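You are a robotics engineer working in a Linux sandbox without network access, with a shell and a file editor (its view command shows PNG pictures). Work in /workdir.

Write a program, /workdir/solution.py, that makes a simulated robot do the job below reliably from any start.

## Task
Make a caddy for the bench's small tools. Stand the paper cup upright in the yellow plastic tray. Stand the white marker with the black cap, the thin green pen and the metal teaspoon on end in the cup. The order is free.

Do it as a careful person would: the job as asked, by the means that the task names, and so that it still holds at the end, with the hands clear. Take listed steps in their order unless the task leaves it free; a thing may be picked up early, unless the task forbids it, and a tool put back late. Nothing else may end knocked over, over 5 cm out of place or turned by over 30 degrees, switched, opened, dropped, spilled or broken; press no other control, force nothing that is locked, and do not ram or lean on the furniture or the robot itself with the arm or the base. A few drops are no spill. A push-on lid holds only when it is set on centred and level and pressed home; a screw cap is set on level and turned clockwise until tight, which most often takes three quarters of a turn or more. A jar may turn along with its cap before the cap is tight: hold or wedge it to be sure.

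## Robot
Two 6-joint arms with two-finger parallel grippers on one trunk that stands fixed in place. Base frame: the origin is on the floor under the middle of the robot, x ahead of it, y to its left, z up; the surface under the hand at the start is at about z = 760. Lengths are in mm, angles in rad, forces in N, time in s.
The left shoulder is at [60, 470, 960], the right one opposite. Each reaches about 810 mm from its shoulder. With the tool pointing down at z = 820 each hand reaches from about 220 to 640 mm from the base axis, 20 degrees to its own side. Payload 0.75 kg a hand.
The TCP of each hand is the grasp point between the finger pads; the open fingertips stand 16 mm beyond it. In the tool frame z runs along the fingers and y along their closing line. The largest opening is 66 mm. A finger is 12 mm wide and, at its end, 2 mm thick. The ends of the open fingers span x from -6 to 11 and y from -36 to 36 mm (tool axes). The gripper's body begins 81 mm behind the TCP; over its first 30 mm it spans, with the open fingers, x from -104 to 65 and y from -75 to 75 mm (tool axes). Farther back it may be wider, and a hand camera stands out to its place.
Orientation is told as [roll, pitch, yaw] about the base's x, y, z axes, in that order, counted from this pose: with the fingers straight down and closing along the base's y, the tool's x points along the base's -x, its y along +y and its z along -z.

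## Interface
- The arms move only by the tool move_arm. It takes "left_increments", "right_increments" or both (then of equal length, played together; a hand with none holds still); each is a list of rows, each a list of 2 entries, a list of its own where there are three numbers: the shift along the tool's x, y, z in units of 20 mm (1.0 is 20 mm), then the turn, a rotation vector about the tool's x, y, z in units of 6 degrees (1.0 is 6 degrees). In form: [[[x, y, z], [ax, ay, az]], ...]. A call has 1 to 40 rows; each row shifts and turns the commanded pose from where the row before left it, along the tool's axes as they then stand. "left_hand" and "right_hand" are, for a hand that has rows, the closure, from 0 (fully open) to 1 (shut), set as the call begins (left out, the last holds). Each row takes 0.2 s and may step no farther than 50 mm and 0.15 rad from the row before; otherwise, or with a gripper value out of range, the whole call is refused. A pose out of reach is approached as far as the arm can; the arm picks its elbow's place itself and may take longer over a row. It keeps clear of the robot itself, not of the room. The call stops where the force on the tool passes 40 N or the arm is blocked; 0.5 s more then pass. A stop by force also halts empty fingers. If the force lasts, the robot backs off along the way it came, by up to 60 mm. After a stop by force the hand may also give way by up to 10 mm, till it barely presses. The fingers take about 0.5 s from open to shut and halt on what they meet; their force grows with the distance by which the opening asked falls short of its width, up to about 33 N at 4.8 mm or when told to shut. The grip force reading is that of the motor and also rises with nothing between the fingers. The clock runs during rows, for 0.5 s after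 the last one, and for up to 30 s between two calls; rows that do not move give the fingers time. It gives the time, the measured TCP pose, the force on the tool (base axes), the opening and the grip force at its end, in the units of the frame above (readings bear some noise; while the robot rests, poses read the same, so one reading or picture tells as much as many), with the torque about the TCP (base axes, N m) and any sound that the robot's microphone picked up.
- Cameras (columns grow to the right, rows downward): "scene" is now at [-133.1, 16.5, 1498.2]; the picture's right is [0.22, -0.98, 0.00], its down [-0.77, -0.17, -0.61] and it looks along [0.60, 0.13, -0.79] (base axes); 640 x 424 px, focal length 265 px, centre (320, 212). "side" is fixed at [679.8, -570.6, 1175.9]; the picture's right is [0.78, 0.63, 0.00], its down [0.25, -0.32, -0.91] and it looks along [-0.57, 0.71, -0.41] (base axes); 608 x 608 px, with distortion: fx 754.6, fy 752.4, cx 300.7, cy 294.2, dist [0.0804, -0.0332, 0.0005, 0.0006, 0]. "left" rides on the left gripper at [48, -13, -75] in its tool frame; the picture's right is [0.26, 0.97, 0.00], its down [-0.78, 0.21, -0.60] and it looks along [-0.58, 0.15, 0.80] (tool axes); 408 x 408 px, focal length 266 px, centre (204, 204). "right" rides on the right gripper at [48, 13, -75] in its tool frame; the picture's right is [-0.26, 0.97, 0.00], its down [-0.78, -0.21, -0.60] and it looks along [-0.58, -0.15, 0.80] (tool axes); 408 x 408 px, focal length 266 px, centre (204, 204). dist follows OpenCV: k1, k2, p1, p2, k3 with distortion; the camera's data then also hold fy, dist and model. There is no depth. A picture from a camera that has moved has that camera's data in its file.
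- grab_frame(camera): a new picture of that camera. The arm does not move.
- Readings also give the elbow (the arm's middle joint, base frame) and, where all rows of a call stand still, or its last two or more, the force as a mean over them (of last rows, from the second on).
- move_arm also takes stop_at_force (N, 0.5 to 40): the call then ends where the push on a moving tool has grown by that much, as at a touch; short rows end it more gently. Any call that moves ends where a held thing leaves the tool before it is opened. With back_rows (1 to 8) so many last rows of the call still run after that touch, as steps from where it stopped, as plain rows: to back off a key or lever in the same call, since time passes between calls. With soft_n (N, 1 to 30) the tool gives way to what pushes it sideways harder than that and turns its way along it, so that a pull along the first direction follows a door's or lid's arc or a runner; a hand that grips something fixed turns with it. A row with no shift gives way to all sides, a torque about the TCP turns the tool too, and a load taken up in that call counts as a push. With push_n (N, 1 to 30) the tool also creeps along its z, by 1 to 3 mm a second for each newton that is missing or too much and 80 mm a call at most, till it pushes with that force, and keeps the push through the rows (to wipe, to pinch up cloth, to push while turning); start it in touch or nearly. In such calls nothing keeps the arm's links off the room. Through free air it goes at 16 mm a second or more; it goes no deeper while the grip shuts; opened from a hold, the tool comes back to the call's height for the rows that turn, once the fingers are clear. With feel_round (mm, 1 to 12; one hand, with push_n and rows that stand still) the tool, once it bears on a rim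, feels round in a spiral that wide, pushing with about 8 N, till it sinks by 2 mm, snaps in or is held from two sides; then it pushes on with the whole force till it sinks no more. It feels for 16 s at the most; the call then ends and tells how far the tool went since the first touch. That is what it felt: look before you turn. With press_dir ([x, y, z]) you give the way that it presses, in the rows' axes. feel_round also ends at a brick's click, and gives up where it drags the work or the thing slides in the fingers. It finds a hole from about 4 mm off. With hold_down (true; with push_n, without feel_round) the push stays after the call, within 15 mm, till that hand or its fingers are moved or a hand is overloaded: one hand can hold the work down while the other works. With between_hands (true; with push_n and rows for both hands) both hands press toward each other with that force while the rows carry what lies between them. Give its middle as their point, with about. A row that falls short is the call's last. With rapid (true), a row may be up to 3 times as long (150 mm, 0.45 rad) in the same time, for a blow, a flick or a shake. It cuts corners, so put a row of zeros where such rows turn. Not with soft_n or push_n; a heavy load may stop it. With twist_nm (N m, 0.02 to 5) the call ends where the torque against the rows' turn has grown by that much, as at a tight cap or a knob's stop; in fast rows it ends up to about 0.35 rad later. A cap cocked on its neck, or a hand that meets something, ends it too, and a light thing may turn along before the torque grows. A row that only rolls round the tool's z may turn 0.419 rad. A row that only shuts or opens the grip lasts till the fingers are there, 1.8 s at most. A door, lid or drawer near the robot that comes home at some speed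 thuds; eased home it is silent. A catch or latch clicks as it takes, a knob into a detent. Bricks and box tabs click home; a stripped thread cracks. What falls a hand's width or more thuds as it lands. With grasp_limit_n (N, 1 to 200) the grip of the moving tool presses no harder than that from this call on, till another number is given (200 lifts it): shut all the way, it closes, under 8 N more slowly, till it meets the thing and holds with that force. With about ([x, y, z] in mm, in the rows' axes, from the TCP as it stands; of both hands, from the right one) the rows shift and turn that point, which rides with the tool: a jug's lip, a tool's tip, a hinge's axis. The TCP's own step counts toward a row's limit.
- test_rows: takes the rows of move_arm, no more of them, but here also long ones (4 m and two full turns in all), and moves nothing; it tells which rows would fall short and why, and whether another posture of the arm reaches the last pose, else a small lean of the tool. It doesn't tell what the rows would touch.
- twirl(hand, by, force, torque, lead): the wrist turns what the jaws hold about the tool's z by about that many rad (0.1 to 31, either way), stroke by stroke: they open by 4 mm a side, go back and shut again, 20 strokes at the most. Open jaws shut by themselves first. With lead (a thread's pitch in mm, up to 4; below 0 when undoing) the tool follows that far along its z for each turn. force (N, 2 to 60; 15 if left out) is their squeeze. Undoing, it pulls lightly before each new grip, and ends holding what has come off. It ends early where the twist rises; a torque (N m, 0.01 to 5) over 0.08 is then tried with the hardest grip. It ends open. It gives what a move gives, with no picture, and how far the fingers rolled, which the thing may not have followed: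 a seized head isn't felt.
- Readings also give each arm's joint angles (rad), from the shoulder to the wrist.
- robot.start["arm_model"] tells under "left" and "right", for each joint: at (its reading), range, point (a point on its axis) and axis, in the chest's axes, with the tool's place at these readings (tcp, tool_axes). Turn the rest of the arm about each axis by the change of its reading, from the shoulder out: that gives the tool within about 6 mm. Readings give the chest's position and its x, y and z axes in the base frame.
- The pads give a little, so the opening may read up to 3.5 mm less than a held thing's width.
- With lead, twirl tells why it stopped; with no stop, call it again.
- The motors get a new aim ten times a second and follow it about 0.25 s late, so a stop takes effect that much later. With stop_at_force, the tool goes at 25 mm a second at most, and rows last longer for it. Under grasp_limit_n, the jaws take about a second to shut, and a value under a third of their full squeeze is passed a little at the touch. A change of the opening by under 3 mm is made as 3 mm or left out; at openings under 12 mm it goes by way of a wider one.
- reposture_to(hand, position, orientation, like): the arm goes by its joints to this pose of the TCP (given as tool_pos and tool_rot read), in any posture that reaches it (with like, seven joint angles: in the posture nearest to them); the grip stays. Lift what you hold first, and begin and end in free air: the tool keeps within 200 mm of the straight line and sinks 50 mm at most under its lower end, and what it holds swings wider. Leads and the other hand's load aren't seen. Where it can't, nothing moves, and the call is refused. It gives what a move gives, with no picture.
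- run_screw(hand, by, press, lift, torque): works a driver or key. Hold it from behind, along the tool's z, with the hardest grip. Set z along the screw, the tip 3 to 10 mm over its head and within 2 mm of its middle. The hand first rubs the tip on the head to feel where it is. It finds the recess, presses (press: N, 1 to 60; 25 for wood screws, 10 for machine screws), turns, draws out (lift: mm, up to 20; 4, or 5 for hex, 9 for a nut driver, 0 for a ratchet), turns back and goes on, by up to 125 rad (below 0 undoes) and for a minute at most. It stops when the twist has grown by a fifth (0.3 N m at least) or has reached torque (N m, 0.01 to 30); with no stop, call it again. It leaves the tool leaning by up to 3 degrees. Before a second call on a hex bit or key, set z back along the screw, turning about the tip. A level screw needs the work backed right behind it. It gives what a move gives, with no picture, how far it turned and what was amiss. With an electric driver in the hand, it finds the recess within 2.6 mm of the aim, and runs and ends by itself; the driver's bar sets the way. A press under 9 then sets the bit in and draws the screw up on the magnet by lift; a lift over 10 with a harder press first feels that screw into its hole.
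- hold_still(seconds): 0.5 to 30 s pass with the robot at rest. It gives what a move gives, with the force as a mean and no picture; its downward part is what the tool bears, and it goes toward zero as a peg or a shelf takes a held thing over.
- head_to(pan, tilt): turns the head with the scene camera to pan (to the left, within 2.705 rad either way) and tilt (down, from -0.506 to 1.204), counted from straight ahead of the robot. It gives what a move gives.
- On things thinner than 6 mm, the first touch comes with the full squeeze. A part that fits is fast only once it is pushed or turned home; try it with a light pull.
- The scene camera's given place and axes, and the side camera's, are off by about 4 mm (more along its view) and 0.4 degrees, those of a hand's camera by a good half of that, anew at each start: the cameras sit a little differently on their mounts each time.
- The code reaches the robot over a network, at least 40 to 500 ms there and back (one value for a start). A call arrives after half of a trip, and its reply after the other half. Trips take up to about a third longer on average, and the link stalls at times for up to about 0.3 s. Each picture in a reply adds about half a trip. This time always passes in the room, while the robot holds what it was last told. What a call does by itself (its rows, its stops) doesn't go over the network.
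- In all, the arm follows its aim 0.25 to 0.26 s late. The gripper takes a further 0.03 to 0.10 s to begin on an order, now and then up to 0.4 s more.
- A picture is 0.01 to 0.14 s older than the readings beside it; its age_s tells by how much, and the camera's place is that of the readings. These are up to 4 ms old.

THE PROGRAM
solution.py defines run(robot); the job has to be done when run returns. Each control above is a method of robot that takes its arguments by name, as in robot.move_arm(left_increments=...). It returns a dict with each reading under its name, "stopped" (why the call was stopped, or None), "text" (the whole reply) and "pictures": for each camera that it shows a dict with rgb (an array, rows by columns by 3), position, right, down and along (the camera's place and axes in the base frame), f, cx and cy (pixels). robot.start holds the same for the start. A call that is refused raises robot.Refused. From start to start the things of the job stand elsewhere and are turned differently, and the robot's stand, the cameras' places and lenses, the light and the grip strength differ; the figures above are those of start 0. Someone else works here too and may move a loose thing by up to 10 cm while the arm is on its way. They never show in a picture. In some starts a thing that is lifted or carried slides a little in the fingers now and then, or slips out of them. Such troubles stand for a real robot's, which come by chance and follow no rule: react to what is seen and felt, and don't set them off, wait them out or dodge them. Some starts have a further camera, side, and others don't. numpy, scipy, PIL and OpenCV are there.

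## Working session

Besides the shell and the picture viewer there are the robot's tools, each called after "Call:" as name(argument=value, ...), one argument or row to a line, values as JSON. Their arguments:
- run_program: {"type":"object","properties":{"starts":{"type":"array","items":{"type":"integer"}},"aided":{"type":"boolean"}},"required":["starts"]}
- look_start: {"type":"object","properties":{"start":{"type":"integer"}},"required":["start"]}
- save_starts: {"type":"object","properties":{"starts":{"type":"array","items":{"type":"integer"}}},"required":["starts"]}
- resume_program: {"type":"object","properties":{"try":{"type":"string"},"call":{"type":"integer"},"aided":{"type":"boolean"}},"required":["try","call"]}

Start 0 reads:
t: 0.0
left_tool_pos: [333.7, 119.6, 1041.0]
left_tool_rot: [0.01, 0.009, -0.002]
left_contact_force: [0.4, -0.1, 0.2]
left_moment: [0.05, 0.04, 0.02]
left_opening: 66.0
left_finger_force: 0.0
left_joint angles: [0.908, 0.309, 0.0, 1.22, 0.0, 1.628, 0.906]
left_elbow: [150.9, 353.0, 1228.0]
right_tool_pos: [263.6, -121.2, 1070.6]
right_tool_rot: [-0.011, 0.005, 0.002]
right_contact_force: [-0.3, 0.2, 0.1]
right_moment: [0.05, -0.02, 0.01]
right_opening: 66.0
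right_finger_force: 0.0
right_joint angles: [1.044, 0.162, 0.0, 1.328, 0.0, 1.663, 1.04]
right_elbow: [113.9, -376.8, 1246.0]
chest position: [-0.1, -0.3, 960.0]
chest axes: [[1.0, -0.0002, 0.0], [0.0002, 1.0, 0.0], [0.0, 0.0, 1.0]]
head pan, tilt: [0.22, 0.911]
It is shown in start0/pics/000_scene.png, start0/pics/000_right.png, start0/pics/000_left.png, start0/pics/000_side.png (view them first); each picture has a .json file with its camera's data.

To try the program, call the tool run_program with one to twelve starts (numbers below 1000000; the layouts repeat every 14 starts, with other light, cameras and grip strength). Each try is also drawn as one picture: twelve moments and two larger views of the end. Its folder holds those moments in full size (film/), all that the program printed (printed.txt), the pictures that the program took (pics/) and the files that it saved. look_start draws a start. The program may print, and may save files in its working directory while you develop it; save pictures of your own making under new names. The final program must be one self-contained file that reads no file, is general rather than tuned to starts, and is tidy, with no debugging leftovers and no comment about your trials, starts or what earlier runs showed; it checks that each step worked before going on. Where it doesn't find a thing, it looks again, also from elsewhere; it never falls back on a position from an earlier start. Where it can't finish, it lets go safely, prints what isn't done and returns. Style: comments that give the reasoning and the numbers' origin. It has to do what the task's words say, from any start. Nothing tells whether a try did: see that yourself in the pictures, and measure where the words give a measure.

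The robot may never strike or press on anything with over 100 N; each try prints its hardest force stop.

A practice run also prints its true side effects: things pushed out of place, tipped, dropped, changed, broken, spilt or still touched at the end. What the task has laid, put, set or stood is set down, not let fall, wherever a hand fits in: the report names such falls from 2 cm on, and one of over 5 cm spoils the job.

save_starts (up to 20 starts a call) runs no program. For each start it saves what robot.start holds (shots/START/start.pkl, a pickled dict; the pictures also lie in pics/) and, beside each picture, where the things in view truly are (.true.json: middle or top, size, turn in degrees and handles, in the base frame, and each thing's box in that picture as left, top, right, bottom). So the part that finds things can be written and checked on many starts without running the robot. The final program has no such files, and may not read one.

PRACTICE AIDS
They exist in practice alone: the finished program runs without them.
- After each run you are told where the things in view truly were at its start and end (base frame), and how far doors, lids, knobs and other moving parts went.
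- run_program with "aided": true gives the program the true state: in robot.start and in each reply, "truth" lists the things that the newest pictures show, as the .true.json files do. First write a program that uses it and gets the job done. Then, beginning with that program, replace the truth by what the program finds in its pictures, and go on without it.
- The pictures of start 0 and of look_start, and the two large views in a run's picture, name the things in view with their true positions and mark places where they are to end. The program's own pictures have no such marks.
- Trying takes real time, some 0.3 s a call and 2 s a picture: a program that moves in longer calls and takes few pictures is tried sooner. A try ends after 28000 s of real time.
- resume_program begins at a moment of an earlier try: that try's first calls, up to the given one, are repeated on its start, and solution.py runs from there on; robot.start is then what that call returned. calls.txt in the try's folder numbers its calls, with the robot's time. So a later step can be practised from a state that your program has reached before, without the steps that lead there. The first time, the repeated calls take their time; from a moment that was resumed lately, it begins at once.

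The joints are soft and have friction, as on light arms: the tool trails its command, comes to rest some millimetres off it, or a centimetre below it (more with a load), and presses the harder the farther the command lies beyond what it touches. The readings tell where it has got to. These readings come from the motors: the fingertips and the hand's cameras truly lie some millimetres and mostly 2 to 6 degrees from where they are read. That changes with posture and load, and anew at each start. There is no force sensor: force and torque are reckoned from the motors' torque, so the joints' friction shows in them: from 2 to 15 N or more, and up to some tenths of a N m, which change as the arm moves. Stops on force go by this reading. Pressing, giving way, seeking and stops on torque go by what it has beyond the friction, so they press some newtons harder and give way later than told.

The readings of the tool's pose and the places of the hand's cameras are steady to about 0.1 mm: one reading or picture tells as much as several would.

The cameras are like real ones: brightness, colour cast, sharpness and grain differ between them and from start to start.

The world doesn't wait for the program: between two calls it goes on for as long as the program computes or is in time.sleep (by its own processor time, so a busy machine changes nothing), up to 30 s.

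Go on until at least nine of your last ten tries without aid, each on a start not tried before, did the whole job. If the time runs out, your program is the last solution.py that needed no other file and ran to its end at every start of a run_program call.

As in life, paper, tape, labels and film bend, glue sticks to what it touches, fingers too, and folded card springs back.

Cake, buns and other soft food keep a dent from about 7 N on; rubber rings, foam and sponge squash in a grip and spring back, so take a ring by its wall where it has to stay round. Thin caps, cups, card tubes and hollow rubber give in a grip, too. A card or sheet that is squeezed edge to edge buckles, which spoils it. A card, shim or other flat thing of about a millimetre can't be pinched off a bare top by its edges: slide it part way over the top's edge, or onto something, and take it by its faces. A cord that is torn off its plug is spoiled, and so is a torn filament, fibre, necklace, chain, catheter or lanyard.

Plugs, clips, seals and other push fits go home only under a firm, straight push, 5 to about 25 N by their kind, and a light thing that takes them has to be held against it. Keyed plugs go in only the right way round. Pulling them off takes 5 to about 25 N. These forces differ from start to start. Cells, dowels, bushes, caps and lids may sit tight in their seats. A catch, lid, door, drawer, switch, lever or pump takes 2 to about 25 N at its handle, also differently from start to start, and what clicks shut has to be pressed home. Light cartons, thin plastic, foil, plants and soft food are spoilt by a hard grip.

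```bash
cd /workdir; ls -laR . | head -50; cat start0/pics/*.json; nproc; free -g; python3 -c "import cv2, scipy, numpy; print(cv2.__version__, scipy.__version__, numpy.__version__)"; pip list 2>/dev/null
```

```text
.:
total 16
drwxr-xr-x  4 agent agent 4096 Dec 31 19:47 .
drwxr-xr-x 22 root  root  4096 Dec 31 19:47 ..
drwxr-xr-x  2 agent agent 4096 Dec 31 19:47 pics
drwxr-xr-x  3 agent agent 4096 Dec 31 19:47 start0

./pics:
total 8
drwxr-xr-x 2 agent agent 4096 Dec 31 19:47 .
drwxr-xr-x 4 agent agent 4096 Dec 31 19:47 ..

./start0:
total 12
drwxr-xr-x 3 agent agent 4096 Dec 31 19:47 .
drwxr-xr-x 4 agent agent 4096 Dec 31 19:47 ..
drwxr-xr-x 2 agent agent 4096 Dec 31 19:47 pics

./start0/pics:
total 1256
drwxr-xr-x 2 agent agent   4096 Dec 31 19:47 .
drwxr-xr-x 3 agent agent   4096 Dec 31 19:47 ..
-rw-r--r-- 1 agent agent    195 Jan  1  1970 000_left.json
-rw-r--r-- 1 agent agent 211135 Jan  1  1970 000_left.png
-rw-r--r-- 1 agent agent    199 Jan  1  1970 000_right.json
-rw-r--r-- 1 agent agent 203200 Jan  1  1970 000_right.png
-rw-r--r-- 1 agent agent    196 Jan  1  1970 000_scene.json
-rw-r--r-- 1 agent agent 385946 Jan  1  1970 000_scene.png
-rw-r--r-- 1 agent agent    271 Jan  1  1970 000_side.json
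-rw-r--r-- 1 agent agent 451580 Jan  1  1970 000_side.png
{"position": [286.7, 106.4, 1117.6], "right": [-0.2562, 0.9666, 0.0119], "down": [0.7809, 0.1997, 0.5918], "along": [0.5696, 0.1609, -0.806], "f": 266.1, "cx": 204.0, "cy": 204.0, "age_s": 0.039}{"position": [216.4, -107.7, 1144.8], "right": [0.2535, 0.9673, -0.0133], "down": [0.7796, -0.1962, 0.5946], "along": [0.5726, -0.1611, -0.8039], "f": 266.1, "cx": 204.0, "cy": 204.0, "age_s": 0.021}{"position": [-133.1, 16.5, 1498.2], "right": [0.2183, -0.9759, 0.0], "down": [-0.7713, -0.1725, -0.6127], "along": [0.5979, 0.1337, -0.7903], "f": 264.7, "cx": 320.0, "cy": 212.0, "age_s": 0.037}{"position": [679.8, -570.6, 1175.9], "right": [0.78, 0.6257, 0.0], "down": [0.2547, -0.3175, -0.9134], "along": [-0.5716, 0.7125, -0.407], "f": 754.6, "cx": 300.7, "cy": 294.2, "fy": 752.4, "dist": [0.0804, -0.0332, 0.0005, 0.0006, 0], "model": "radial", "age_s": 0.024}2
               total        used        free      shared  buff/cache   available
Mem:               3           0           3           0           0           3
Swap:              0           0           0
4.12.0 1.16.1 2.3.5
```

View /workdir/start0/pics/000_scene.png

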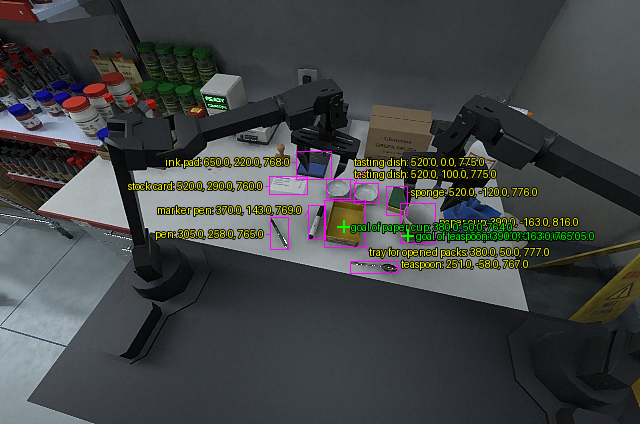

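View /workdir/start0/pics/000_right.png

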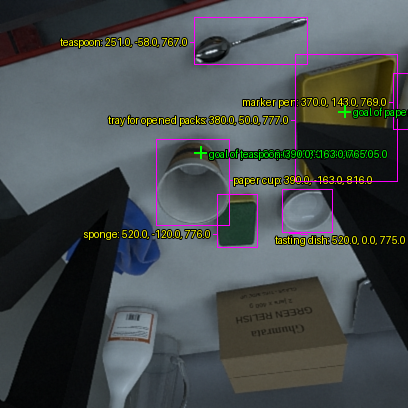

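View /workdir/start0/pics/000_left.png

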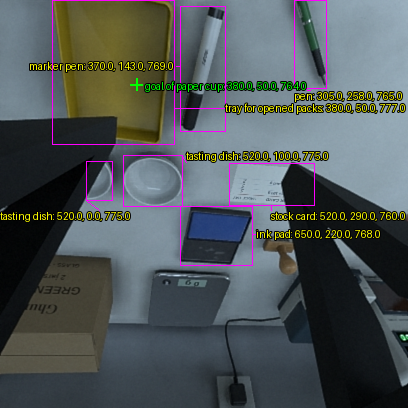

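View /workdir/start0/pics/000_side.png

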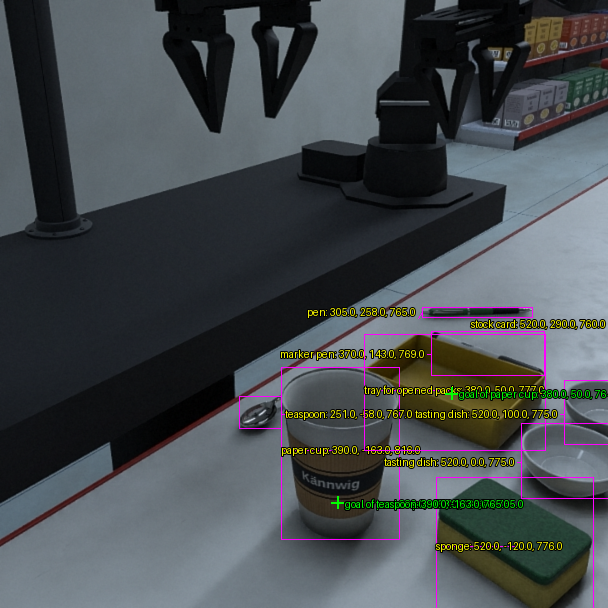

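Call:
save_starts(
  starts=[0,1,2,3,4,5,6,7,8,9,10,11,12,13,14,15,16,17,18,19],
)

```text
shots/0: start.pkl, pics/000_scene.true.json, pics/000_right.true.json, pics/000_left.true.json, pics/000_side.true.json
shots/1: start.pkl, pics/000_scene.true.json, pics/000_right.true.json, pics/000_left.true.json, pics/000_side.true.json
shots/2: start.pkl, pics/000_scene.true.json, pics/000_right.true.json, pics/000_left.true.json, pics/000_side.true.json
shots/3: start.pkl, pics/000_scene.true.json, pics/000_right.true.json, pics/000_left.true.json, pics/000_side.true.json
shots/4: start.pkl, pics/000_scene.true.json, pics/000_right.true.json, pics/000_left.true.json, pics/000_side.true.json
shots/5: start.pkl, pics/000_scene.true.json, pics/000_right.true.json, pics/000_left.true.json, pics/000_side.true.json
shots/6: start.pkl, pics/000_scene.true.json, pics/000_right.true.json, pics/000_left.true.json, pics/000_side.true.json
shots/7: start.pkl, pics/000_scene.true.json, pics/000_right.true.json, pics/000_left.true.json, pics/000_side.true.json
shots/8: start.pkl, pics/000_scene.true.json, pics/000_right.true.json, pics/000_left.true.json, pics/000_side.true.json
shots/9: start.pkl, pics/000_scene.true.json, pics/000_right.true.json, pics/000_left.true.json, pics/000_side.true.json
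shots/10: start.pkl, pics/000_scene.true.json, pics/000_right.true.json, pics/000_left.true.json, pics/000_side.true.json
shots/11: start.pkl, pics/000_scene.true.json, pics/000_right.true.json, pics/000_left.true.json, pics/000_side.true.json
shots/12: start.pkl, pics/000_scene.true.json, pics/000_right.true.json, pics/000_left.true.json, pics/000_side.true.json
shots/13: start.pkl, pics/000_scene.true.json, pics/000_right.true.json, pics/000_left.true.json, pics/000_side.true.json
shots/14: start.pkl, pics/000_scene.true.json, pics/000_right.true.json, pics/000_left.true.json, pics/000_side.true.json
shots/15: start.pkl, pics/000_scene.true.json, pics/000_right.true.json, pics/000_left.true.json, pics/000_side.true.json
shots/16: start.pkl, pics/000_scene.true.json, pics/000_right.true.json, pics/000_left.true.json, pics/000_side.true.json
shots/17: start.pkl, pics/000_scene.true.json, pics/000_right.true.json, pics/000_left.true.json, pics/000_side.true.json
shots/18: start.pkl, pics/000_scene.true.json, pics/000_right.true.json, pics/000_left.true.json, pics/000_side.true.json
shots/19: start.pkl, pics/000_scene.true.json, pics/000_right.true.json, pics/000_left.true.json, pics/000_side.true.json
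```

```bash
cd /workdir; ls -R shots/0; cat shots/0/pics/000_scene.true.json; python3 -c "
import pickle
d=pickle.load(open('shots/0/start.pkl','rb'))
for k,v in d.items():
    if k=='pictures':
        for c,p in v.items(): print(c,{kk:(vv if kk!='rgb' else vv.shape) for kk,vv in p.items()})
    else: print(k,':',v)
"
```

```text
shots/0:
pics
start.pkl

shots/0/pics:
000_left.json
000_left.png
000_left.true.json
000_right.json
000_right.png
000_right.true.json
000_scene.json
000_scene.png
000_scene.true.json
000_side.json
000_side.png
000_side.true.json
{"time_s": 0.0, "things": [{"name": "paper cup", "centre": [390.0, -163.0, 816.0], "size": [90.0, 88.0, 112.0], "yaw": 26.0, "tilt": 0, "foot_top_z": [760.0, 872.0], "box": [400, 203, 435, 243]}, {"name": "tester tray", "top": [380.0, 50.0, 764.0], "size": [104.0, 144.0], "yaw": -90.0}, {"name": "marker pen", "centre": [370.0, 143.0, 769.0], "size": [135.0, 20.0, 18.0], "yaw": -4.0, "tilt": 0, "foot_top_z": [760.0, 778.0], "box": [308, 205, 325, 239]}, {"name": "paper cup", "top": [390.0, -163.0, 765.0], "size": [42.0, 42.0], "yaw": 26.0}, {"name": "pen", "centre": [305.0, 258.0, 765.0], "size": [142.0, 12.0, 10.0], "yaw": 42.0, "tilt": 0, "foot_top_z": [760.0, 770.0], "box": [270, 217, 288, 249]}, {"name": "teaspoon", "centre": [251.0, -58.0, 767.0], "size": [140.0, 29.0, 14.0], "yaw": -89.0, "tilt": 0, "foot_top_z": [760.0, 774.0], "handles": [[250.0, -39.0, 767.0]], "box": [350, 261, 397, 273]}, {"name": "tray for opened packs", "centre": [380.0, 50.0, 777.0], "size": [110.0, 150.0, 35.0], "yaw": -90.0, "tilt": 0, "foot_top_z": [760.0, 795.0], "box": [324, 200, 365, 247]}, {"name": "tasting dish", "centre": [520.0, 100.0, 775.0], "size": [85.0, 83.0, 30.0], "yaw": -90.0, "tilt": 0, "foot_top_z": [760.0, 790.0], "box":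 [326, 179, 350, 198]}, {"name": "tasting dish", "centre": [520.0, 0.0, 775.0], "size": [85.0, 83.0, 30.0], "yaw": -90.0, "tilt": 0, "foot_top_z": [760.0, 790.0], "box": [354, 183, 378, 203]}, {"name": "stock card", "centre": [520.0, 290.0, 760.0], "size": [127.0, 76.0, 0.0], "yaw": -87.0, "tilt": 0, "foot_top_z": [760.0, 760.0], "box": [269, 176, 307, 194]}, {"name": "sponge", "centre": [520.0, -120.0, 776.0], "corners": [[569.0, -98.0, 763.0], [481.0, -83.0, 763.0], [471.0, -142.0, 777.0], [559.0, -157.0, 789.0]], "top_z": 792.0, "box": [386, 186, 407, 215]}, {"name": "ink pad", "centre": [650.0, 220.0, 768.0], "size": [110.0, 144.0, 16.0], "yaw": -90.0, "tilt": 0, "foot_top_z": [760.0, 776.0], "box": [296, 151, 331, 179]}]}stopped : None
text : t: 0.0
left_tool_pos: [333.7, 119.6, 1041.0]
left_tool_rot: [0.01, 0.009, -0.002]
left_contact_force: [0.4, -0.1, 0.2]
left_moment: [0.05, 0.04, 0.02]
left_opening: 66.0
left_finger_force: 0.0
left_joint angles: [0.908, 0.309, 0.0, 1.22, 0.0, 1.628, 0.906]
left_elbow: [150.9, 353.0, 1228.0]
right_tool_pos: [263.6, -121.2, 1070.6]
right_tool_rot: [-0.011, 0.005, 0.002]
right_contact_force: [-0.3, 0.2, 0.1]
right_moment: [0.05, -0.02, 0.01]
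right_opening: 66.0
right_finger_force: 0.0
right_joint angles: [1.044, 0.162, 0.0, 1.328, 0.0, 1.663, 1.04]
right_elbow: [113.9, -376.8, 1246.0]
chest position: [-0.1, -0.3, 960.0]
chest axes: [[1.0, -0.0002, 0.0], [0.0002, 1.0, 0.0], [0.0, 0.0, 1.0]]
head pan, tilt: [0.22, 0.911]
t : 0.0
left_tool_pos : [333.7, 119.6, 1041.0]
left_tool_rot : [0.01, 0.009, -0.002]
left_contact_force : [0.4, -0.1, 0.2]
left_moment : [0.05, 0.04, 0.02]
left_opening : 66.0
left_finger_force : 0.0
left_joint angles : [0.908, 0.309, 0.0, 1.22, 0.0, 1.628, 0.906]
left_elbow : [150.9, 353.0, 1228.0]
right_tool_pos : [263.6, -121.2, 1070.6]
right_tool_rot : [-0.011, 0.005, 0.002]
right_contact_force : [-0.3, 0.2, 0.1]
right_moment : [0.05, -0.02, 0.01]
right_opening : 66.0
right_finger_force : 0.0
right_joint angles : [1.044, 0.162, 0.0, 1.328, 0.0, 1.663, 1.04]
right_elbow : [113.9, -376.8, 1246.0]
chest position : [-0.1, -0.3, 960.0]
chest axes : [[1.0, -0.0002, 0.0], [0.0002, 1.0, 0.0], [0.0, 0.0, 1.0]]
head pan, tilt : [0.22, 0.911]
scene {'position': array([-133.1,   16.5, 1498.2]), 'right': array([ 0.2183, -0.9759,  0.    ]), 'down': array([-0.7713, -0.1725, -0.6127]), 'along': array([ 0.5979,  0.1337, -0.7903]), 'f': 264.7, 'cx': 320.0, 'cy': 212.0, 'age_s': 0.037, 'rgb': (424, 640, 3)}
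right {'position': array([ 216.4, -107.7, 1144.8]), 'right': array([ 0.2535,  0.9673, -0.0133]), 'down': array([ 0.7796, -0.1962,  0.5946]), 'along': array([ 0.5726, -0.1611, -0.8039]), 'f': 266.1, 'cx': 204.0, 'cy': 204.0, 'age_s': 0.021, 'rgb': (408, 408, 3)}
left {'position': array([ 286.7,  106.4, 1117.6]), 'right': array([-0.2562,  0.9666,  0.0119]), 'down': array([0.7809, 0.1997, 0.5918]), 'along': array([ 0.5696,  0.1609, -0.806 ]), 'f': 266.1, 'cx': 204.0, 'cy': 204.0, 'age_s': 0.039, 'rgb': (408, 408, 3)}
side {'position': array([ 679.8, -570.6, 1175.9]), 'right': array([0.78  , 0.6257, 0.    ]), 'down': array([ 0.2547, -0.3175, -0.9134]), 'along': array([-0.5716,  0.7125, -0.407 ]), 'f': 754.6, 'cx': 300.7, 'cy': 294.2, 'fy': 752.4, 'dist': array([ 0.0804, -0.0332,  0.0005,  0.0006,  0.    ]), 'model': 'radial', 'age_s': 0.024, 'rgb': (608, 608, 3)}
arm_model : {'left': {'at': [0.90775, 0.3084, 0.0, 1.21946, 0.00035, 1.62839, 0.906], 'range': [[-3.05433, 3.05433], [-1.81514, 1.22173], [0.0, 0.0], [0.03491, 3.10669], [-3.05433, 3.05433], [-1.8326, 2.19911], [-3.05433, 3.05433]], 'point': [[60.0, 470.0, -48.0], [60.0, 470.0, 0.0], [60.0, 470.0, 0.0], [151.0, 353.5, 267.8], [274.0, 196.0, 276.4], [335.4, 117.3, 280.7], [334.5, 118.5, 175.9]], 'axis': [[0.0, 0.0, -1.0], [0.7881, 0.6155, 0.0], [0.0, 0.0, 0.0], [0.7881, 0.6155, 0.0], [-0.6149, 0.7874, -0.043], [0.7882, 0.6155, -0.0003], [0.0092, -0.0113, 0.9999]], 'slides': [False, False, False, False, False, False, False], 'tcp': [333.7, 119.5, 80.9], 'tool_axes': [[-1.0, 0.001, 0.0084], [0.0011, 0.9999, 0.0113], [-0.0084, 0.0113, -0.9999]]}, 'right': {'at': [1.04301, 0.16301, 0.0, 1.3282, -0.00035, 1.66278, 1.04091], 'range': [[-3.05433, 3.05433], [-1.81514, 1.22173], [0.0, 0.0], [0.03491, 3.10669], [-3.05433, 3.05433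], [-1.8326, 2.19911], [-3.05433, 3.05433]], 'point': [[60.0, -470.0, -48.1], [60.0, -470.0, 0.0], [60.0, -470.0, 0.0], [114.1, -377.2, 286.4], [214.5, -204.9, 302.3], [264.7, -118.8, 310.2], [264.1, -120.0, 205.5]], 'axis': [[0.0, 0.0, 1.0], [-0.8639, 0.5037, 0.0], [0.0, 0.0, 0.0], [-0.8639, 0.5037, 0.0], [0.5021, 0.8612, 0.0796], [-0.8639, 0.5037, -0.0003], [-0.006, -0.0108, -0.9999]], 'slides': [False, False, False, False, False, False, False], 'tcp': [263.6, -121.0, 110.5], 'tool_axes': [[-1.0, -0.0012, 0.0052], [-0.0013, 0.9999, -0.0108], [-0.0052, -0.0108, -0.9999]]}}
```

```bash
cd /workdir; python3 -c "
import pickle,json,glob
for s in range(20):
    d=pickle.load(open(f'shots/{s}/start.pkl','rb'))
    print(s, list(d['pictures'].keys()), d['left_tool_pos'], d['right_tool_pos'], d.get('chest position'), d['pictures']['scene']['position'], d['pictures']['scene']['f'], d['pictures']['scene']['rgb'].shape, d['pictures']['left']['f'],d['pictures']['left']['rgb'].shape)
    t=json.load(open(f'shots/{s}/pics/000_scene.true.json'))
    print(json.dumps(t)[:100])
"
```

```text
0 ['scene', 'right', 'left', 'side'] [333.7, 119.6, 1041.0] [263.6, -121.2, 1070.6] [-0.1, -0.3, 960.0] [-133.1   16.5 1498.2] 264.7 (424, 640, 3) 266.1 (408, 408, 3)
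{"time_s": 0.0, "things": [{"name": "paper cup", "centre": [390.0, -163.0, 816.0], "size": [90.0, 88
1 ['scene', 'right', 'left', 'side'] [375.1, 344.2, 1015.1] [288.0, 30.0, 955.1] [0.2, 0.1, 959.9] [-147.8   26.  1485.9] 314.5 (424, 640, 3) 266.1 (408, 408, 3)
{"time_s": 0.0, "things": [{"name": "paper cup", "centre": [410.0, 0.0, 816.0], "size": [90.0, 88.0,
2 ['scene', 'right', 'left', 'side'] [323.2, 145.6, 1020.7] [368.3, -197.2, 1031.7] [-0.1, -0.1, 960.1] [-127.6    9.  1504.3] 289.3 (424, 640, 3) 266.1 (408, 408, 3)
{"time_s": 0.0, "things": [{"name": "paper cup", "centre": [542.0, -178.0, 816.0], "size": [90.0, 88
3 ['scene', 'right', 'left', 'side'] [335.3, 363.5, 1006.3] [350.5, -43.4, 955.7] [-0.0, -0.1, 960.0] [-121.5    2.8 1514.7] 245.6 (424, 640, 3) 266.1 (408, 408, 3)
{"time_s": 0.0, "things": [{"name": "paper cup", "centre": [433.0, -62.0, 816.0], "size": [90.0, 88.
4 ['scene', 'right', 'left', 'side'] [267.8, 112.4, 1079.3] [323.9, -142.8, 1018.4] [-0.1, -0.1, 959.9] [-129.   -15.3 1503.8] 303.3 (424, 640, 3) 266.1 (408, 408, 3)
{"time_s": 0.0, "things": [{"name": "paper cup", "centre": [399.0, -114.0, 816.0], "size": [90.0, 88
5 ['scene', 'right', 'left', 'side'] [419.2, 396.4, 1010.8] [290.0, 3.9, 1036.8] [0.1, -0.0, 959.8] [-140.6   16.  1489.5] 262.3 (424, 640, 3) 266.1 (408, 408, 3)
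{"time_s": 0.0, "things": [{"name": "paper cup", "centre": [426.0, 26.0, 816.0], "size": [90.0, 88.0
6 ['scene', 'right', 'left', 'side'] [377.0, 334.3, 990.6] [353.5, -19.3, 994.5] [-0.1, 0.1, 960.0] [-139.6    2.3 1488.6] 257.2 (424, 640, 3) 266.1 (408, 408, 3)
{"time_s": 0.0, "things": [{"name": "paper cup", "centre": [437.0, 69.0, 816.0], "size": [90.0, 88.0
7 ['scene', 'right', 'left', 'side'] [343.8, 445.5, 996.3] [285.7, 45.2, 954.9] [-0.1, 0.0, 960.1] [-163.8   41.6 1481.8] 254.8 (424, 640, 3) 266.1 (408, 408, 3)
{"time_s": 0.0, "things": [{"name": "paper cup", "centre": [351.0, 117.0, 816.0], "size": [90.0, 88.
8 ['scene', 'right', 'left', 'side'] [359.8, 406.8, 1058.6] [353.4, -20.1, 1005.0] [0.0, -0.2, 960.1] [-126.6    1.9 1505.2] 290.6 (424, 640, 3) 266.1 (408, 408, 3)
{"time_s": 0.0, "things": [{"name": "paper cup", "centre": [445.0, 16.0, 816.0], "size": [90.0, 88.0
9 ['scene', 'right', 'left', 'side'] [307.3, 322.9, 1050.5] [352.6, -21.6, 955.2] [0.3, -0.2, 960.1] [-137.1   22.1 1495.2] 313.6 (424, 640, 3) 266.1 (408, 408, 3)
{"time_s": 0.0, "things": [{"name": "paper cup", "centre": [425.0, -35.0, 816.0], "size": [90.0, 88.
10 ['scene', 'right', 'left', 'side'] [173.7, 811.1, 992.0] [286.5, 39.8, 954.3] [-0.1, 0.0, 959.8] [-135.    47.8 1515. ] 295.2 (424, 640, 3) 266.1 (408, 408, 3)
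{"time_s": 0.0, "things": [{"name": "paper cup", "centre": [665.0, 493.0, 816.0], "size": [90.0, 88.
11 ['scene', 'right', 'left', 'side'] [412.3, 418.8, 1079.3] [285.1, 47.1, 954.5] [-0.0, -0.3, 960.0] [-162.3   37.1 1480.3] 238.4 (424, 640, 3) 266.1 (408, 408, 3)
{"time_s": 0.0, "things": [{"name": "paper cup", "centre": [386.0, 60.0, 816.0], "size": [90.0, 88.0
12 ['scene', 'right', 'left', 'side'] [356.4, 219.4, 1025.6] [378.9, -176.8, 994.8] [0.1, -0.1, 960.1] [-141.5   11.1 1487.6] 259.0 (424, 640, 3) 266.1 (408, 408, 3)
{"time_s": 0.0, "things": [{"name": "paper cup", "centre": [272.0, -92.0, 816.0], "size": [90.0, 88.
13 ['scene', 'right', 'left', 'side'] [369.4, 196.0, 1000.9] [317.7, -156.5, 1048.7] [0.1, -0.1, 960.1] [-142.5  -11.2 1486.7] 326.7 (424, 640, 3) 266.1 (408, 408, 3)
{"time_s": 0.0, "things": [{"name": "paper cup", "centre": [441.0, -196.0, 816.0], "size": [90.0, 88
14 ['scene', 'right', 'left', 'side'] [325.2, 140.1, 989.1] [261.4, -125.8, 1071.9] [-0.0, -0.1, 959.9] [-128.7  -10.4 1502.8] 328.4 (424, 640, 3) 266.1 (408, 408, 3)
{"time_s": 0.0, "things": [{"name": "paper cup", "centre": [390.0, -163.0, 816.0], "size": [90.0, 88
15 ['scene', 'right', 'left', 'side'] [339.9, 330.6, 1056.9] [353.3, 18.6, 954.4] [0.1, -0.1, 960.2] [-136.2   23.7 1497. ] 312.8 (424, 640, 3) 266.1 (408, 408, 3)
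{"time_s": 0.0, "things": [{"name": "paper cup", "centre": [410.0, 0.0, 816.0], "size": [90.0, 88.0,
16 ['scene', 'right', 'left', 'side'] [342.6, 89.1, 993.3] [305.7, -735.7, 983.4] [-0.1, 0.1, 960.1] [-132.5    7.4 1497.1] 305.7 (424, 640, 3) 266.1 (408, 408, 3)
{"time_s": 0.0, "things": [{"name": "paper cup", "centre": [542.0, -178.0, 816.0], "size": [90.0, 88
17 ['scene', 'right', 'left', 'side'] [303.1, 327.2, 1029.4] [288.3, -29.9, 1045.2] [0.1, 0.1, 959.9] [-145.5   29.5 1489.3] 283.4 (424, 640, 3) 266.1 (408, 408, 3)
{"time_s": 0.0, "things": [{"name": "paper cup", "centre": [433.0, -62.0, 816.0], "size": [90.0, 88.
18 ['scene', 'right', 'left', 'side'] [399.8, 195.2, 990.0] [339.1, -101.7, 1017.4] [-0.1, 0.1, 960.0] [-145.    15.9 1485.4] 270.7 (424, 640, 3) 266.1 (408, 408, 3)
{"time_s": 0.0, "things": [{"name": "paper cup", "centre": [399.0, -114.0, 816.0], "size": [90.0, 88
19 ['scene', 'right', 'left', 'side'] [410.6, 376.0, 1087.1] [352.8, -26.8, 993.7] [0.0, 0.0, 960.0] [-134.7   13.8 1495.5] 312.3 (424, 640, 3) 266.1 (408, 408, 3)
{"time_s": 0.0, "things": [{"name": "paper cup", "centre": [426.0, 26.0, 816.0], "size": [90.0, 88.0
```

```bash
cd /workdir; python3 -c "
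import pickle,json,glob
for s in range(20):
    seen={}
    for c in ['scene','left','right','side']:
        try: t=json.load(open(f'shots/{s}/pics/000_{c}.true.json'))
        except: continue
        for th in t['things']:
            if 'centre' in th:
                seen[(th['name'],tuple(th['centre']))]=th
    print('---',s)
    for k,th in seen.items():
        print('   ',th['name'],th['centre'],th.get('size'),th.get('yaw'),th.get('tilt'),th.get('handles',''))
" | head -230
```

```text
--- 0
    paper cup [390.0, -163.0, 816.0] [90.0, 88.0, 112.0] 26.0 0 
    marker pen [370.0, 143.0, 769.0] [135.0, 20.0, 18.0] -4.0 0 
    pen [305.0, 258.0, 765.0] [142.0, 12.0, 10.0] 42.0 0 
    teaspoon [251.0, -58.0, 767.0] [140.0, 29.0, 14.0] -89.0 0 [[250.0, -39.0, 767.0]]
    tray for opened packs [380.0, 50.0, 777.0] [110.0, 150.0, 35.0] -90.0 0 
    tasting dish [520.0, 100.0, 775.0] [85.0, 83.0, 30.0] -90.0 0 
    tasting dish [520.0, 0.0, 775.0] [85.0, 83.0, 30.0] -90.0 0 
    stock card [520.0, 290.0, 760.0] [127.0, 76.0, 0.0] -87.0 0 
    sponge [520.0, -120.0, 776.0] None None None 
    ink pad [650.0, 220.0, 768.0] [110.0, 144.0, 16.0] -90.0 0 
--- 1
    paper cup [410.0, 0.0, 816.0] [90.0, 88.0, 112.0] 43.0 0 
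    marker pen [483.0, 399.0, 769.0] [135.0, 20.0, 18.0] -87.0 0 
    pen [352.0, 403.0, 765.0] [142.0, 12.0, 10.0] 132.0 0 
    teaspoon [291.0, -23.0, 767.0] [140.0, 29.0, 14.0] 106.0 0 [[296.0, -42.0, 767.0]]
    tray for opened packs [398.0, 226.0, 777.0] [110.0, 150.0, 35.0] 176.0 0 
    tasting dish [570.0, 250.0, 775.0] [85.0, 83.0, 30.0] -90.0 0 
    sponge [570.0, 30.0, 776.0] None None None 
    stock card [570.0, 440.0, 760.0] [127.0, 76.0, 0.0] -87.0 0 
    tasting dish [570.0, 150.0, 775.0] [85.0, 83.0, 30.0] -90.0 0 
    ink pad [700.0, 370.0, 768.0] [110.0, 144.0, 16.0] -90.0 0 
    microfibre cloth [579.0, -199.0, 773.0] None None None 
    rubber stamp [700.0, 505.0, 799.0] [62.0, 32.0, 78.0] -90.0 0 [[700.0, 505.0, 821.0]]
--- 2
    paper cup [542.0, -178.0, 816.0] [90.0, 88.0, 112.0] -156.0 0 
    marker pen [497.0, 215.0, 769.0] [135.0, 20.0, 18.0] -122.0 0 
    pen [360.0, 140.0, 765.0] [142.0, 12.0, 10.0] -84.0 0 
    teaspoon [396.0, -220.0, 767.0] [140.0, 29.0, 14.0] 145.0 0 [[412.0, -231.0, 767.0]]
    tray for opened packs [515.0, -10.0, 777.0] [110.0, 150.0, 35.0] -15.0 0 
    sponge [670.0, -170.0, 776.0] None None None 
    tasting dish [670.0, -50.0, 775.0] [85.0, 83.0, 30.0] -90.0 0 
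    tasting dish [670.0, 50.0, 775.0] [85.0, 83.0, 30.0] -90.0 0 
    stock card [670.0, 240.0, 760.0] [127.0, 76.0, 0.0] -87.0 0 
--- 3
    paper cup [433.0, -62.0, 816.0] [90.0, 88.0, 112.0] -100.0 0 
    marker pen [468.0, 424.0, 769.0] [135.0, 20.0, 18.0] -145.0 0 
    pen [349.0, 411.0, 765.0] [142.0, 12.0, 10.0] -120.0 0 
    teaspoon [353.0, -11.0, 767.0] [140.0, 29.0, 14.0] 89.0 0 [[353.0, -30.0, 767.0]]
    tray for opened packs [391.0, 161.0, 777.0] [110.0, 150.0, 35.0] -111.0 0 
    sponge [570.0, 30.0, 776.0] None None None 
    microfibre cloth [579.0, -199.0, 773.0] None None None 
    tasting dish [570.0, 150.0, 775.0] [85.0, 83.0, 30.0] -90.0 0 
    stock card [570.0, 440.0, 760.0] [127.0, 76.0, 0.0] -87.0 0 
    tasting dish [570.0, 250.0, 775.0] [85.0, 83.0, 30.0] -90.0 0 
    ink pad [700.0, 370.0, 768.0] [110.0, 144.0, 16.0] -90.0 0 
    rubber stamp [700.0, 505.0, 799.0] [62.0, 32.0, 78.0] -90.0 0 [[700.0, 505.0, 821.0]]
--- 4
    paper cup [399.0, -114.0, 816.0] [90.0, 88.0, 112.0] 162.0 0 
    marker pen [414.0, 191.0, 769.0] [135.0, 20.0, 18.0] -72.0 0 
    pen [326.0, 297.0, 765.0] [142.0, 12.0, 10.0] -175.0 0 
    teaspoon [320.0, -212.0, 767.0] [140.0, 29.0, 14.0] 9.0 0 [[301.0, -215.0, 767.0]]
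    tray for opened packs [360.0, 42.0, 777.0] [110.0, 150.0, 35.0] -89.0 0 
    sponge [520.0, -120.0, 776.0] None None None 
    tasting dish [520.0, 0.0, 775.0] [85.0, 83.0, 30.0] -90.0 0 
    microfibre cloth [529.0, -349.0, 773.0] None None None 
    tasting dish [520.0, 100.0, 775.0] [85.0, 83.0, 30.0] -90.0 0 
    stock card [520.0, 290.0, 760.0] [127.0, 76.0, 0.0] -87.0 0 
--- 5
    paper cup [426.0, 26.0, 816.0] [90.0, 88.0, 112.0] 7.0 0 
    marker pen [451.0, 326.0, 769.0] [135.0, 20.0, 18.0] -2.0 0 
    pen [319.0, 455.0, 765.0] [142.0, 12.0, 10.0] 139.0 0 
    teaspoon [295.0, -56.0, 767.0] [140.0, 29.0, 14.0] 101.0 0 [[299.0, -75.0, 767.0]]
    stock card [570.0, 440.0, 760.0] [127.0, 76.0, 0.0] -87.0 0 
    tasting dish [570.0, 250.0, 775.0] [85.0, 83.0, 30.0] -90.0 0 
    tray for opened packs [401.0, 179.0, 777.0] [110.0, 150.0, 35.0] 78.0 0 
    ink pad [700.0, 370.0, 768.0] [110.0, 144.0, 16.0] -90.0 0 
    rubber stamp [700.0, 505.0, 799.0] [62.0, 32.0, 78.0] -90.0 0 [[700.0, 505.0, 821.0]]
    tasting dish [570.0, 150.0, 775.0] [85.0, 83.0, 30.0] -90.0 0 
    sponge [570.0, 30.0, 776.0] None None None 
    microfibre cloth [579.0, -199.0, 773.0] None None None 
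--- 6
    paper cup [437.0, 69.0, 816.0] [90.0, 88.0, 112.0] -82.0 0 
    marker pen [418.0, 433.0, 769.0] [135.0, 20.0, 18.0] -114.0 0 
    pen [385.0, 288.0, 765.0] [142.0, 12.0, 10.0] -174.0 0 
    teaspoon [313.0, -93.0, 767.0] [140.0, 29.0, 14.0] -3.0 0 [[294.0, -92.0, 767.0]]
    tray for opened packs [430.0, 200.0, 777.0] [110.0, 150.0, 35.0] -90.0 0 
    tasting dish [570.0, 250.0, 775.0] [85.0, 83.0, 30.0] -90.0 0 
    sponge [570.0, 30.0, 776.0] None None None 
    stock card [570.0, 440.0, 760.0] [127.0, 76.0, 0.0] -87.0 0 
    tasting dish [570.0, 150.0, 775.0] [85.0, 83.0, 30.0] -90.0 0 
    microfibre cloth [579.0, -199.0, 773.0] None None None 
    ink pad [700.0, 370.0, 768.0] [110.0, 144.0, 16.0] -90.0 0 
    rubber stamp [700.0, 505.0, 799.0] [62.0, 32.0, 78.0] -90.0 0 [[700.0, 505.0, 821.0]]
--- 7
    paper cup [351.0, 117.0, 816.0] [90.0, 88.0, 112.0] 97.0 0 
    marker pen [319.0, 468.0, 769.0] [135.0, 20.0, 18.0] -4.0 0 
    pen [353.0, 521.0, 765.0] [142.0, 12.0, 10.0] 6.0 0 
    teaspoon [245.0, 82.0, 767.0] [140.0, 29.0, 14.0] -115.0 0 [[253.0, 100.0, 767.0]]
    sponge [520.0, 80.0, 776.0] None None None 
    stock card [520.0, 490.0, 760.0] [127.0, 76.0, 0.0] -87.0 0 
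    tray for opened packs [380.0, 250.0, 777.0] [110.0, 150.0, 35.0] -90.0 0 
    tasting dish [520.0, 300.0, 775.0] [85.0, 83.0, 30.0] -90.0 0 
    tasting dish [520.0, 200.0, 775.0] [85.0, 83.0, 30.0] -90.0 0 
    microfibre cloth [529.0, -149.0, 773.0] None None None 
    ink pad [650.0, 420.0, 768.0] [110.0, 144.0, 16.0] -90.0 0 
    rubber stamp [650.0, 555.0, 799.0] [62.0, 32.0, 78.0] -90.0 0 [[650.0, 555.0, 821.0]]
--- 8
    paper cup [445.0, 16.0, 816.0] [90.0, 88.0, 112.0] -92.0 0 
    marker pen [455.0, 382.0, 769.0] [135.0, 20.0, 18.0] -158.0 0 
    pen [414.0, 316.0, 765.0] [142.0, 12.0, 10.0] -177.0 0 
    teaspoon [310.0, 46.0, 767.0] [140.0, 29.0, 14.0] 8.0 0 [[291.0, 43.0, 767.0]]
    sponge [570.0, 30.0, 776.0] None None None 
    tray for opened packs [415.0, 204.0, 777.0] [110.0, 150.0, 35.0] 116.0 0 
    tasting dish [570.0, 150.0, 775.0] [85.0, 83.0, 30.0] -90.0 0 
    stock card [570.0, 440.0, 760.0] [127.0, 76.0, 0.0] -87.0 0 
    microfibre cloth [579.0, -199.0, 773.0] None None None 
    tasting dish [570.0, 250.0, 775.0] [85.0, 83.0, 30.0] -90.0 0 
    ink pad [700.0, 370.0, 768.0] [110.0, 144.0, 16.0] -90.0 0 
    rubber stamp [700.0, 505.0, 799.0] [62.0, 32.0, 78.0] -90.0 0 [[700.0, 505.0, 821.0]]
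--- 9
    paper cup [425.0, -35.0, 816.0] [90.0, 88.0, 112.0] 15.0 0 
    marker pen [396.0, 412.0, 769.0] [135.0, 20.0, 18.0] 3.0 0 
    pen [334.0, 479.0, 765.0] [142.0, 12.0, 10.0] 18.0 0 
    teaspoon [290.0, -1.0, 767.0] [140.0, 29.0, 14.0] 116.0 0 [[299.0, -18.0, 767.0]]
    sponge [570.0, 30.0, 776.0] None None None 
    tray for opened packs [394.0, 223.0, 777.0] [110.0, 150.0, 35.0] -110.0 0 
    tasting dish [570.0, 150.0, 775.0] [85.0, 83.0, 30.0] -90.0 0 
    microfibre cloth [579.0, -199.0, 773.0] None None None 
    tasting dish [570.0, 250.0, 775.0] [85.0, 83.0, 30.0] -90.0 0 
    stock card [570.0, 440.0, 760.0] [127.0, 76.0, 0.0] -87.0 0 
--- 10
    paper cup [665.0, 493.0, 816.0] [90.0, 88.0, 112.0] -125.0 0 
    marker pen [529.0, 759.0, 769.0] [135.0, 20.0, 18.0] -135.0 0 
    pen [460.0, 627.0, 765.0] [142.0, 12.0, 10.0] 85.0 0 
    teaspoon [675.0, 295.0, 767.0] [140.0, 29.0, 14.0] -42.0 0 [[661.0, 308.0, 767.0]]
    stock card [516.0, 856.0, 760.0] [127.0, 76.0, 0.0] -42.0 0 
--- 11
    paper cup [386.0, 60.0, 816.0] [90.0, 88.0, 112.0] -98.0 0 
    marker pen [422.0, 395.0, 769.0] [135.0, 20.0, 18.0] -96.0 0 
    pen [361.0, 504.0, 765.0] [142.0, 12.0, 10.0] 95.0 0 
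    teaspoon [287.0, -32.0, 767.0] [140.0, 29.0, 14.0] -83.0 0 [[285.0, -13.0, 767.0]]
    tray for opened packs [375.0, 213.0, 777.0] [110.0, 150.0, 35.0] -179.0 0 
    sponge [520.0, 80.0, 776.0] None None None 
    tasting dish [520.0, 200.0, 775.0] [85.0, 83.0, 30.0] -90.0 0 
    stock card [520.0, 490.0, 760.0] [127.0, 76.0, 0.0] -87.0 0 
    tasting dish [520.0, 300.0, 775.0] [85.0, 83.0, 30.0] -90.0 0 
    microfibre cloth [529.0, -149.0, 773.0] None None None 
    ink pad [650.0, 420.0, 768.0] [110.0, 144.0, 16.0] -90.0 0 
    rubber stamp [650.0, 555.0, 799.0] [62.0, 32.0, 78.0] -90.0 0 [[650.0, 555.0, 821.0]]
--- 12
    paper cup [272.0, -92.0, 816.0] [90.0, 88.0, 112.0] -89.0 0 
    marker pen [428.0, 252.0, 769.0] [135.0, 20.0, 18.0] -79.0 0 
    pen [343.0, 191.0, 765.0] [142.0, 12.0, 10.0] -97.0 0 
    teaspoon [325.0, -199.0, 767.0] [140.0, 29.0, 14.0] 152.0 0 [[342.0, -208.0, 767.0]]
    sponge [520.0, -120.0, 776.0] None None None 
    tray for opened packs [329.0, 45.0, 777.0] [110.0, 150.0, 35.0] -93.0 0 
    tasting dish [520.0, 0.0, 775.0] [85.0, 83.0, 30.0] -90.0 0 
    microfibre cloth [529.0, -349.0, 773.0] None None None 
    stock card [520.0, 290.0, 760.0] [127.0, 76.0, 0.0] -87.0 0 
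    tasting dish [520.0, 100.0, 775.0] [85.0, 83.0, 30.0] -90.0 0 
    ink pad [650.0, 220.0, 768.0] [110.0, 144.0, 16.0] -90.0 0 
    rubber stamp [650.0, 355.0, 799.0] [62.0, 32.0, 78.0] -90.0 0 [[650.0, 355.0, 821.0]]
    relish carton front flap [772.0, -85.0, 909.0] None None None [[804.0, -85.0, 909.0]]
--- 13
    paper cup [441.0, -196.0, 816.0] [90.0, 88.0, 112.0] 34.0 0 
    marker pen [498.0, 182.0, 769.0] [135.0, 20.0, 18.0] 90.0 0 
    pen [312.0, 232.0, 765.0] [142.0, 12.0, 10.0] 27.0 0 
    teaspoon [304.0, -67.0, 767.0] [140.0, 29.0, 14.0] 81.0 0 [[301.0, -86.0, 767.0]]
    tray for opened packs [430.0, 0.0, 777.0] [110.0, 150.0, 35.0] -90.0 0 
    stock card [570.0, 240.0, 760.0] [127.0, 76.0, 0.0] -87.0 0 
    tasting dish [570.0, 50.0, 775.0] [85.0, 83.0, 30.0] -90.0 0 
    sponge [570.0, -170.0, 776.0] None None None 
    tasting dish [570.0, -50.0, 775.0] [85.0, 83.0, 30.0] -90.0 0 
    ink pad [700.0, 170.0, 768.0] [110.0, 144.0, 16.0] -90.0 0 
    rubber stamp [700.0, 305.0, 799.0] [62.0, 32.0, 78.0] -90.0 0 [[700.0, 305.0, 821.0]]
    microfibre cloth [579.0, -399.0, 773.0] None None None 
--- 14
    paper cup [390.0, -163.0, 816.0] [90.0, 88.0, 112.0] 26.0 0 
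    marker pen [370.0, 143.0, 769.0] [135.0, 20.0, 18.0] -4.0 0 
    pen [305.0, 258.0, 765.0] [142.0, 12.0, 10.0] 42.0 0 
    teaspoon [251.0, -58.0, 767.0] [140.0, 29.0, 14.0] -89.0 0 [[250.0, -39.0, 767.0]]
    tray for opened packs [380.0, 50.0, 777.0] [110.0, 150.0, 35.0] -90.0 0 
    tasting dish [520.0, 100.0, 775.0] [85.0, 83.0, 30.0] -90.0 0 
    tasting dish [520.0, 0.0, 775.0] [85.0, 83.0, 30.0] -90.0 0 
    stock card [520.0, 290.0, 760.0] [127.0, 76.0, 0.0] -87.0 0 
    ink pad [650.0, 220.0, 768.0] [110.0, 144.0, 16.0] -90.0 0 
    sponge [520.0, -120.0, 776.0] None None None 
    rubber stamp [650.0, 355.0, 799.0] [62.0, 32.0, 78.0] -90.0 0 [[650.0, 355.0, 821.0]]
--- 15
    paper cup [410.0, 0.0, 816.0] [90.0, 88.0, 112.0] 43.0 0 
    marker pen [483.0, 399.0, 769.0] [135.0, 20.0, 18.0] -87.0 0 
    pen [352.0, 403.0, 765.0] [142.0, 12.0, 10.0] 132.0 0 
    teaspoon [291.0, -23.0, 767.0] [140.0, 29.0, 14.0] 105.0 0 [[296.0, -42.0, 767.0]]
    sponge [570.0, 30.0, 776.0] None None None 
    tray for opened packs [398.0, 226.0, 777.0] [110.0, 150.0, 35.0] 176.0 0 
    tasting dish [570.0, 150.0, 775.0] [85.0, 83.0, 30.0] -90.0 0 
    microfibre cloth [579.0, -199.0, 773.0] None None None 
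    tasting dish [570.0, 250.0, 775.0] [85.0, 83.0, 30.0] -90.0 0 
    stock card [570.0, 440.0, 760.0] [127.0, 76.0, 0.0] -87.0 0 
--- 16
    paper cup [542.0, -178.0, 816.0] [90.0, 88.0, 112.0] -156.0 0 
    marker pen [497.0, 215.0, 769.0] [135.0, 20.0, 18.0] -122.0 0 
    pen [360.0, 140.0, 765.0] [142.0, 12.0, 10.0] -84.0 0 
    teaspoon [396.0, -220.0, 767.0] [140.0, 29.0, 14.0] 145.0 0 [[412.0, -231.0, 767.0]]
    tray for opened packs [515.0, -10.0, 777.0] [110.0, 150.0, 35.0] -15.0 0 
    tasting dish [670.0, 50.0, 775.0] [85.0, 83.0, 30.0] -90.0 0 
    tasting dish [670.0, -50.0, 775.0] [85.0, 83.0, 30.0] -90.0 0 
    stock card [670.0, 240.0, 760.0] [127.0, 76.0, 0.0] -87.0 0 
--- 17
    paper cup [433.0, -62.0, 816.0] [90.0, 88.0, 112.0] -100.0 0 
    marker pen [468.0, 424.0, 769.0] [135.0, 20.0, 18.0] -146.0 0 
    pen [349.0, 411.0, 765.0] [142.0, 12.0, 10.0] -120.0 0 
    teaspoon [353.0, -11.0, 767.0] [140.0, 29.0, 14.0] 89.0 0 [[353.0, -30.0, 767.0]]
    tray for opened packs [391.0, 161.0, 777.0] [110.0, 150.0, 35.0] -111.0 0 
    tasting dish [570.0, 250.0, 775.0] [85.0, 83.0, 30.0] -90.0 0 
    sponge [570.0, 30.0, 776.0] None None None 
    stock card [570.0, 440.0, 760.0] [127.0, 76.0, 0.0] -87.0 0 
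    tasting dish [570.0, 150.0, 775.0] [85.0, 83.0, 30.0] -90.0 0 
    microfibre cloth [579.0, -199.0, 773.0] None None None 
--- 18
    paper cup [399.0, -114.0, 816.0] [90.0, 88.0, 112.0] 162.0 0 
    marker pen [414.0, 191.0, 769.0] [135.0, 20.0, 18.0] -72.0 0 
    pen [326.0, 297.0, 765.0] [142.0, 12.0, 10.0] -175.0 0 
    teaspoon [320.0, -212.0, 767.0] [140.0, 29.0, 14.0] 9.0 0 [[301.0, -215.0, 767.0]]
    tasting dish [520.0, 100.0, 775.0] [85.0, 83.0, 30.0] -90.0 0 
    tray for opened packs [360.0, 42.0, 777.0] [110.0, 150.0, 35.0] -89.0 0 
    stock card [520.0, 290.0, 760.0] [127.0, 76.0, 0.0] -87.0 0 
    sponge [520.0, -120.0, 776.0] None None None 
    tasting dish [520.0, 0.0, 775.0] [85.0, 83.0, 30.0] -90.0 0 
    ink pad [650.0, 220.0, 768.0] [110.0, 144.0, 16.0] -90.0 0 
    rubber stamp [650.0, 355.0, 799.0] [62.0, 32.0, 78.0] -90.0 0 [[650.0, 355.0, 821.0]]
    microfibre cloth [529.0, -349.0, 773.0] None None None 
    check scale tare button [779.0, 145.0, 779.0] None None None [[779.0, 145.0, 781.0]]
--- 19
    paper cup [426.0, 26.0, 816.0] [90.0, 88.0, 112.0] 7.0 0 
    marker pen [451.0, 326.0, 769.0] [135.0, 20.0, 18.0] -2.0 0 
    pen [319.0, 455.0, 765.0] [142.0, 12.0, 10.0] 139.0 0 
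    teaspoon [295.0, -56.0, 767.0] [140.0, 29.0, 14.0] 101.0 0 [[299.0, -75.0, 767.0]]
    tray for opened packs [401.0, 179.0, 777.0] [110.0, 150.0, 35.0] 78.0 0 
```

```bash
cd /workdir; mkdir -p v; python3 -c "
import pickle,cv2,numpy as np
ims=[]
for s in range(14):
    d=pickle.load(open(f'shots/{s}/start.pkl','rb'))
    im=d['pictures']['scene']['rgb'][:,:,::-1].copy()
    cv2.putText(im,str(s),(10,30),0,1,(0,255,255),2)
    ims.append(im)
ims+= [ims[0]*0]*4
for k in range(3):
    cv2.imwrite(f'v/scenes{k}.png',np.vstack([np.hstack(ims[k*6+i*2:k*6+i*2+2]) for i in range(3)]))
"
```

```text
(no output)
```

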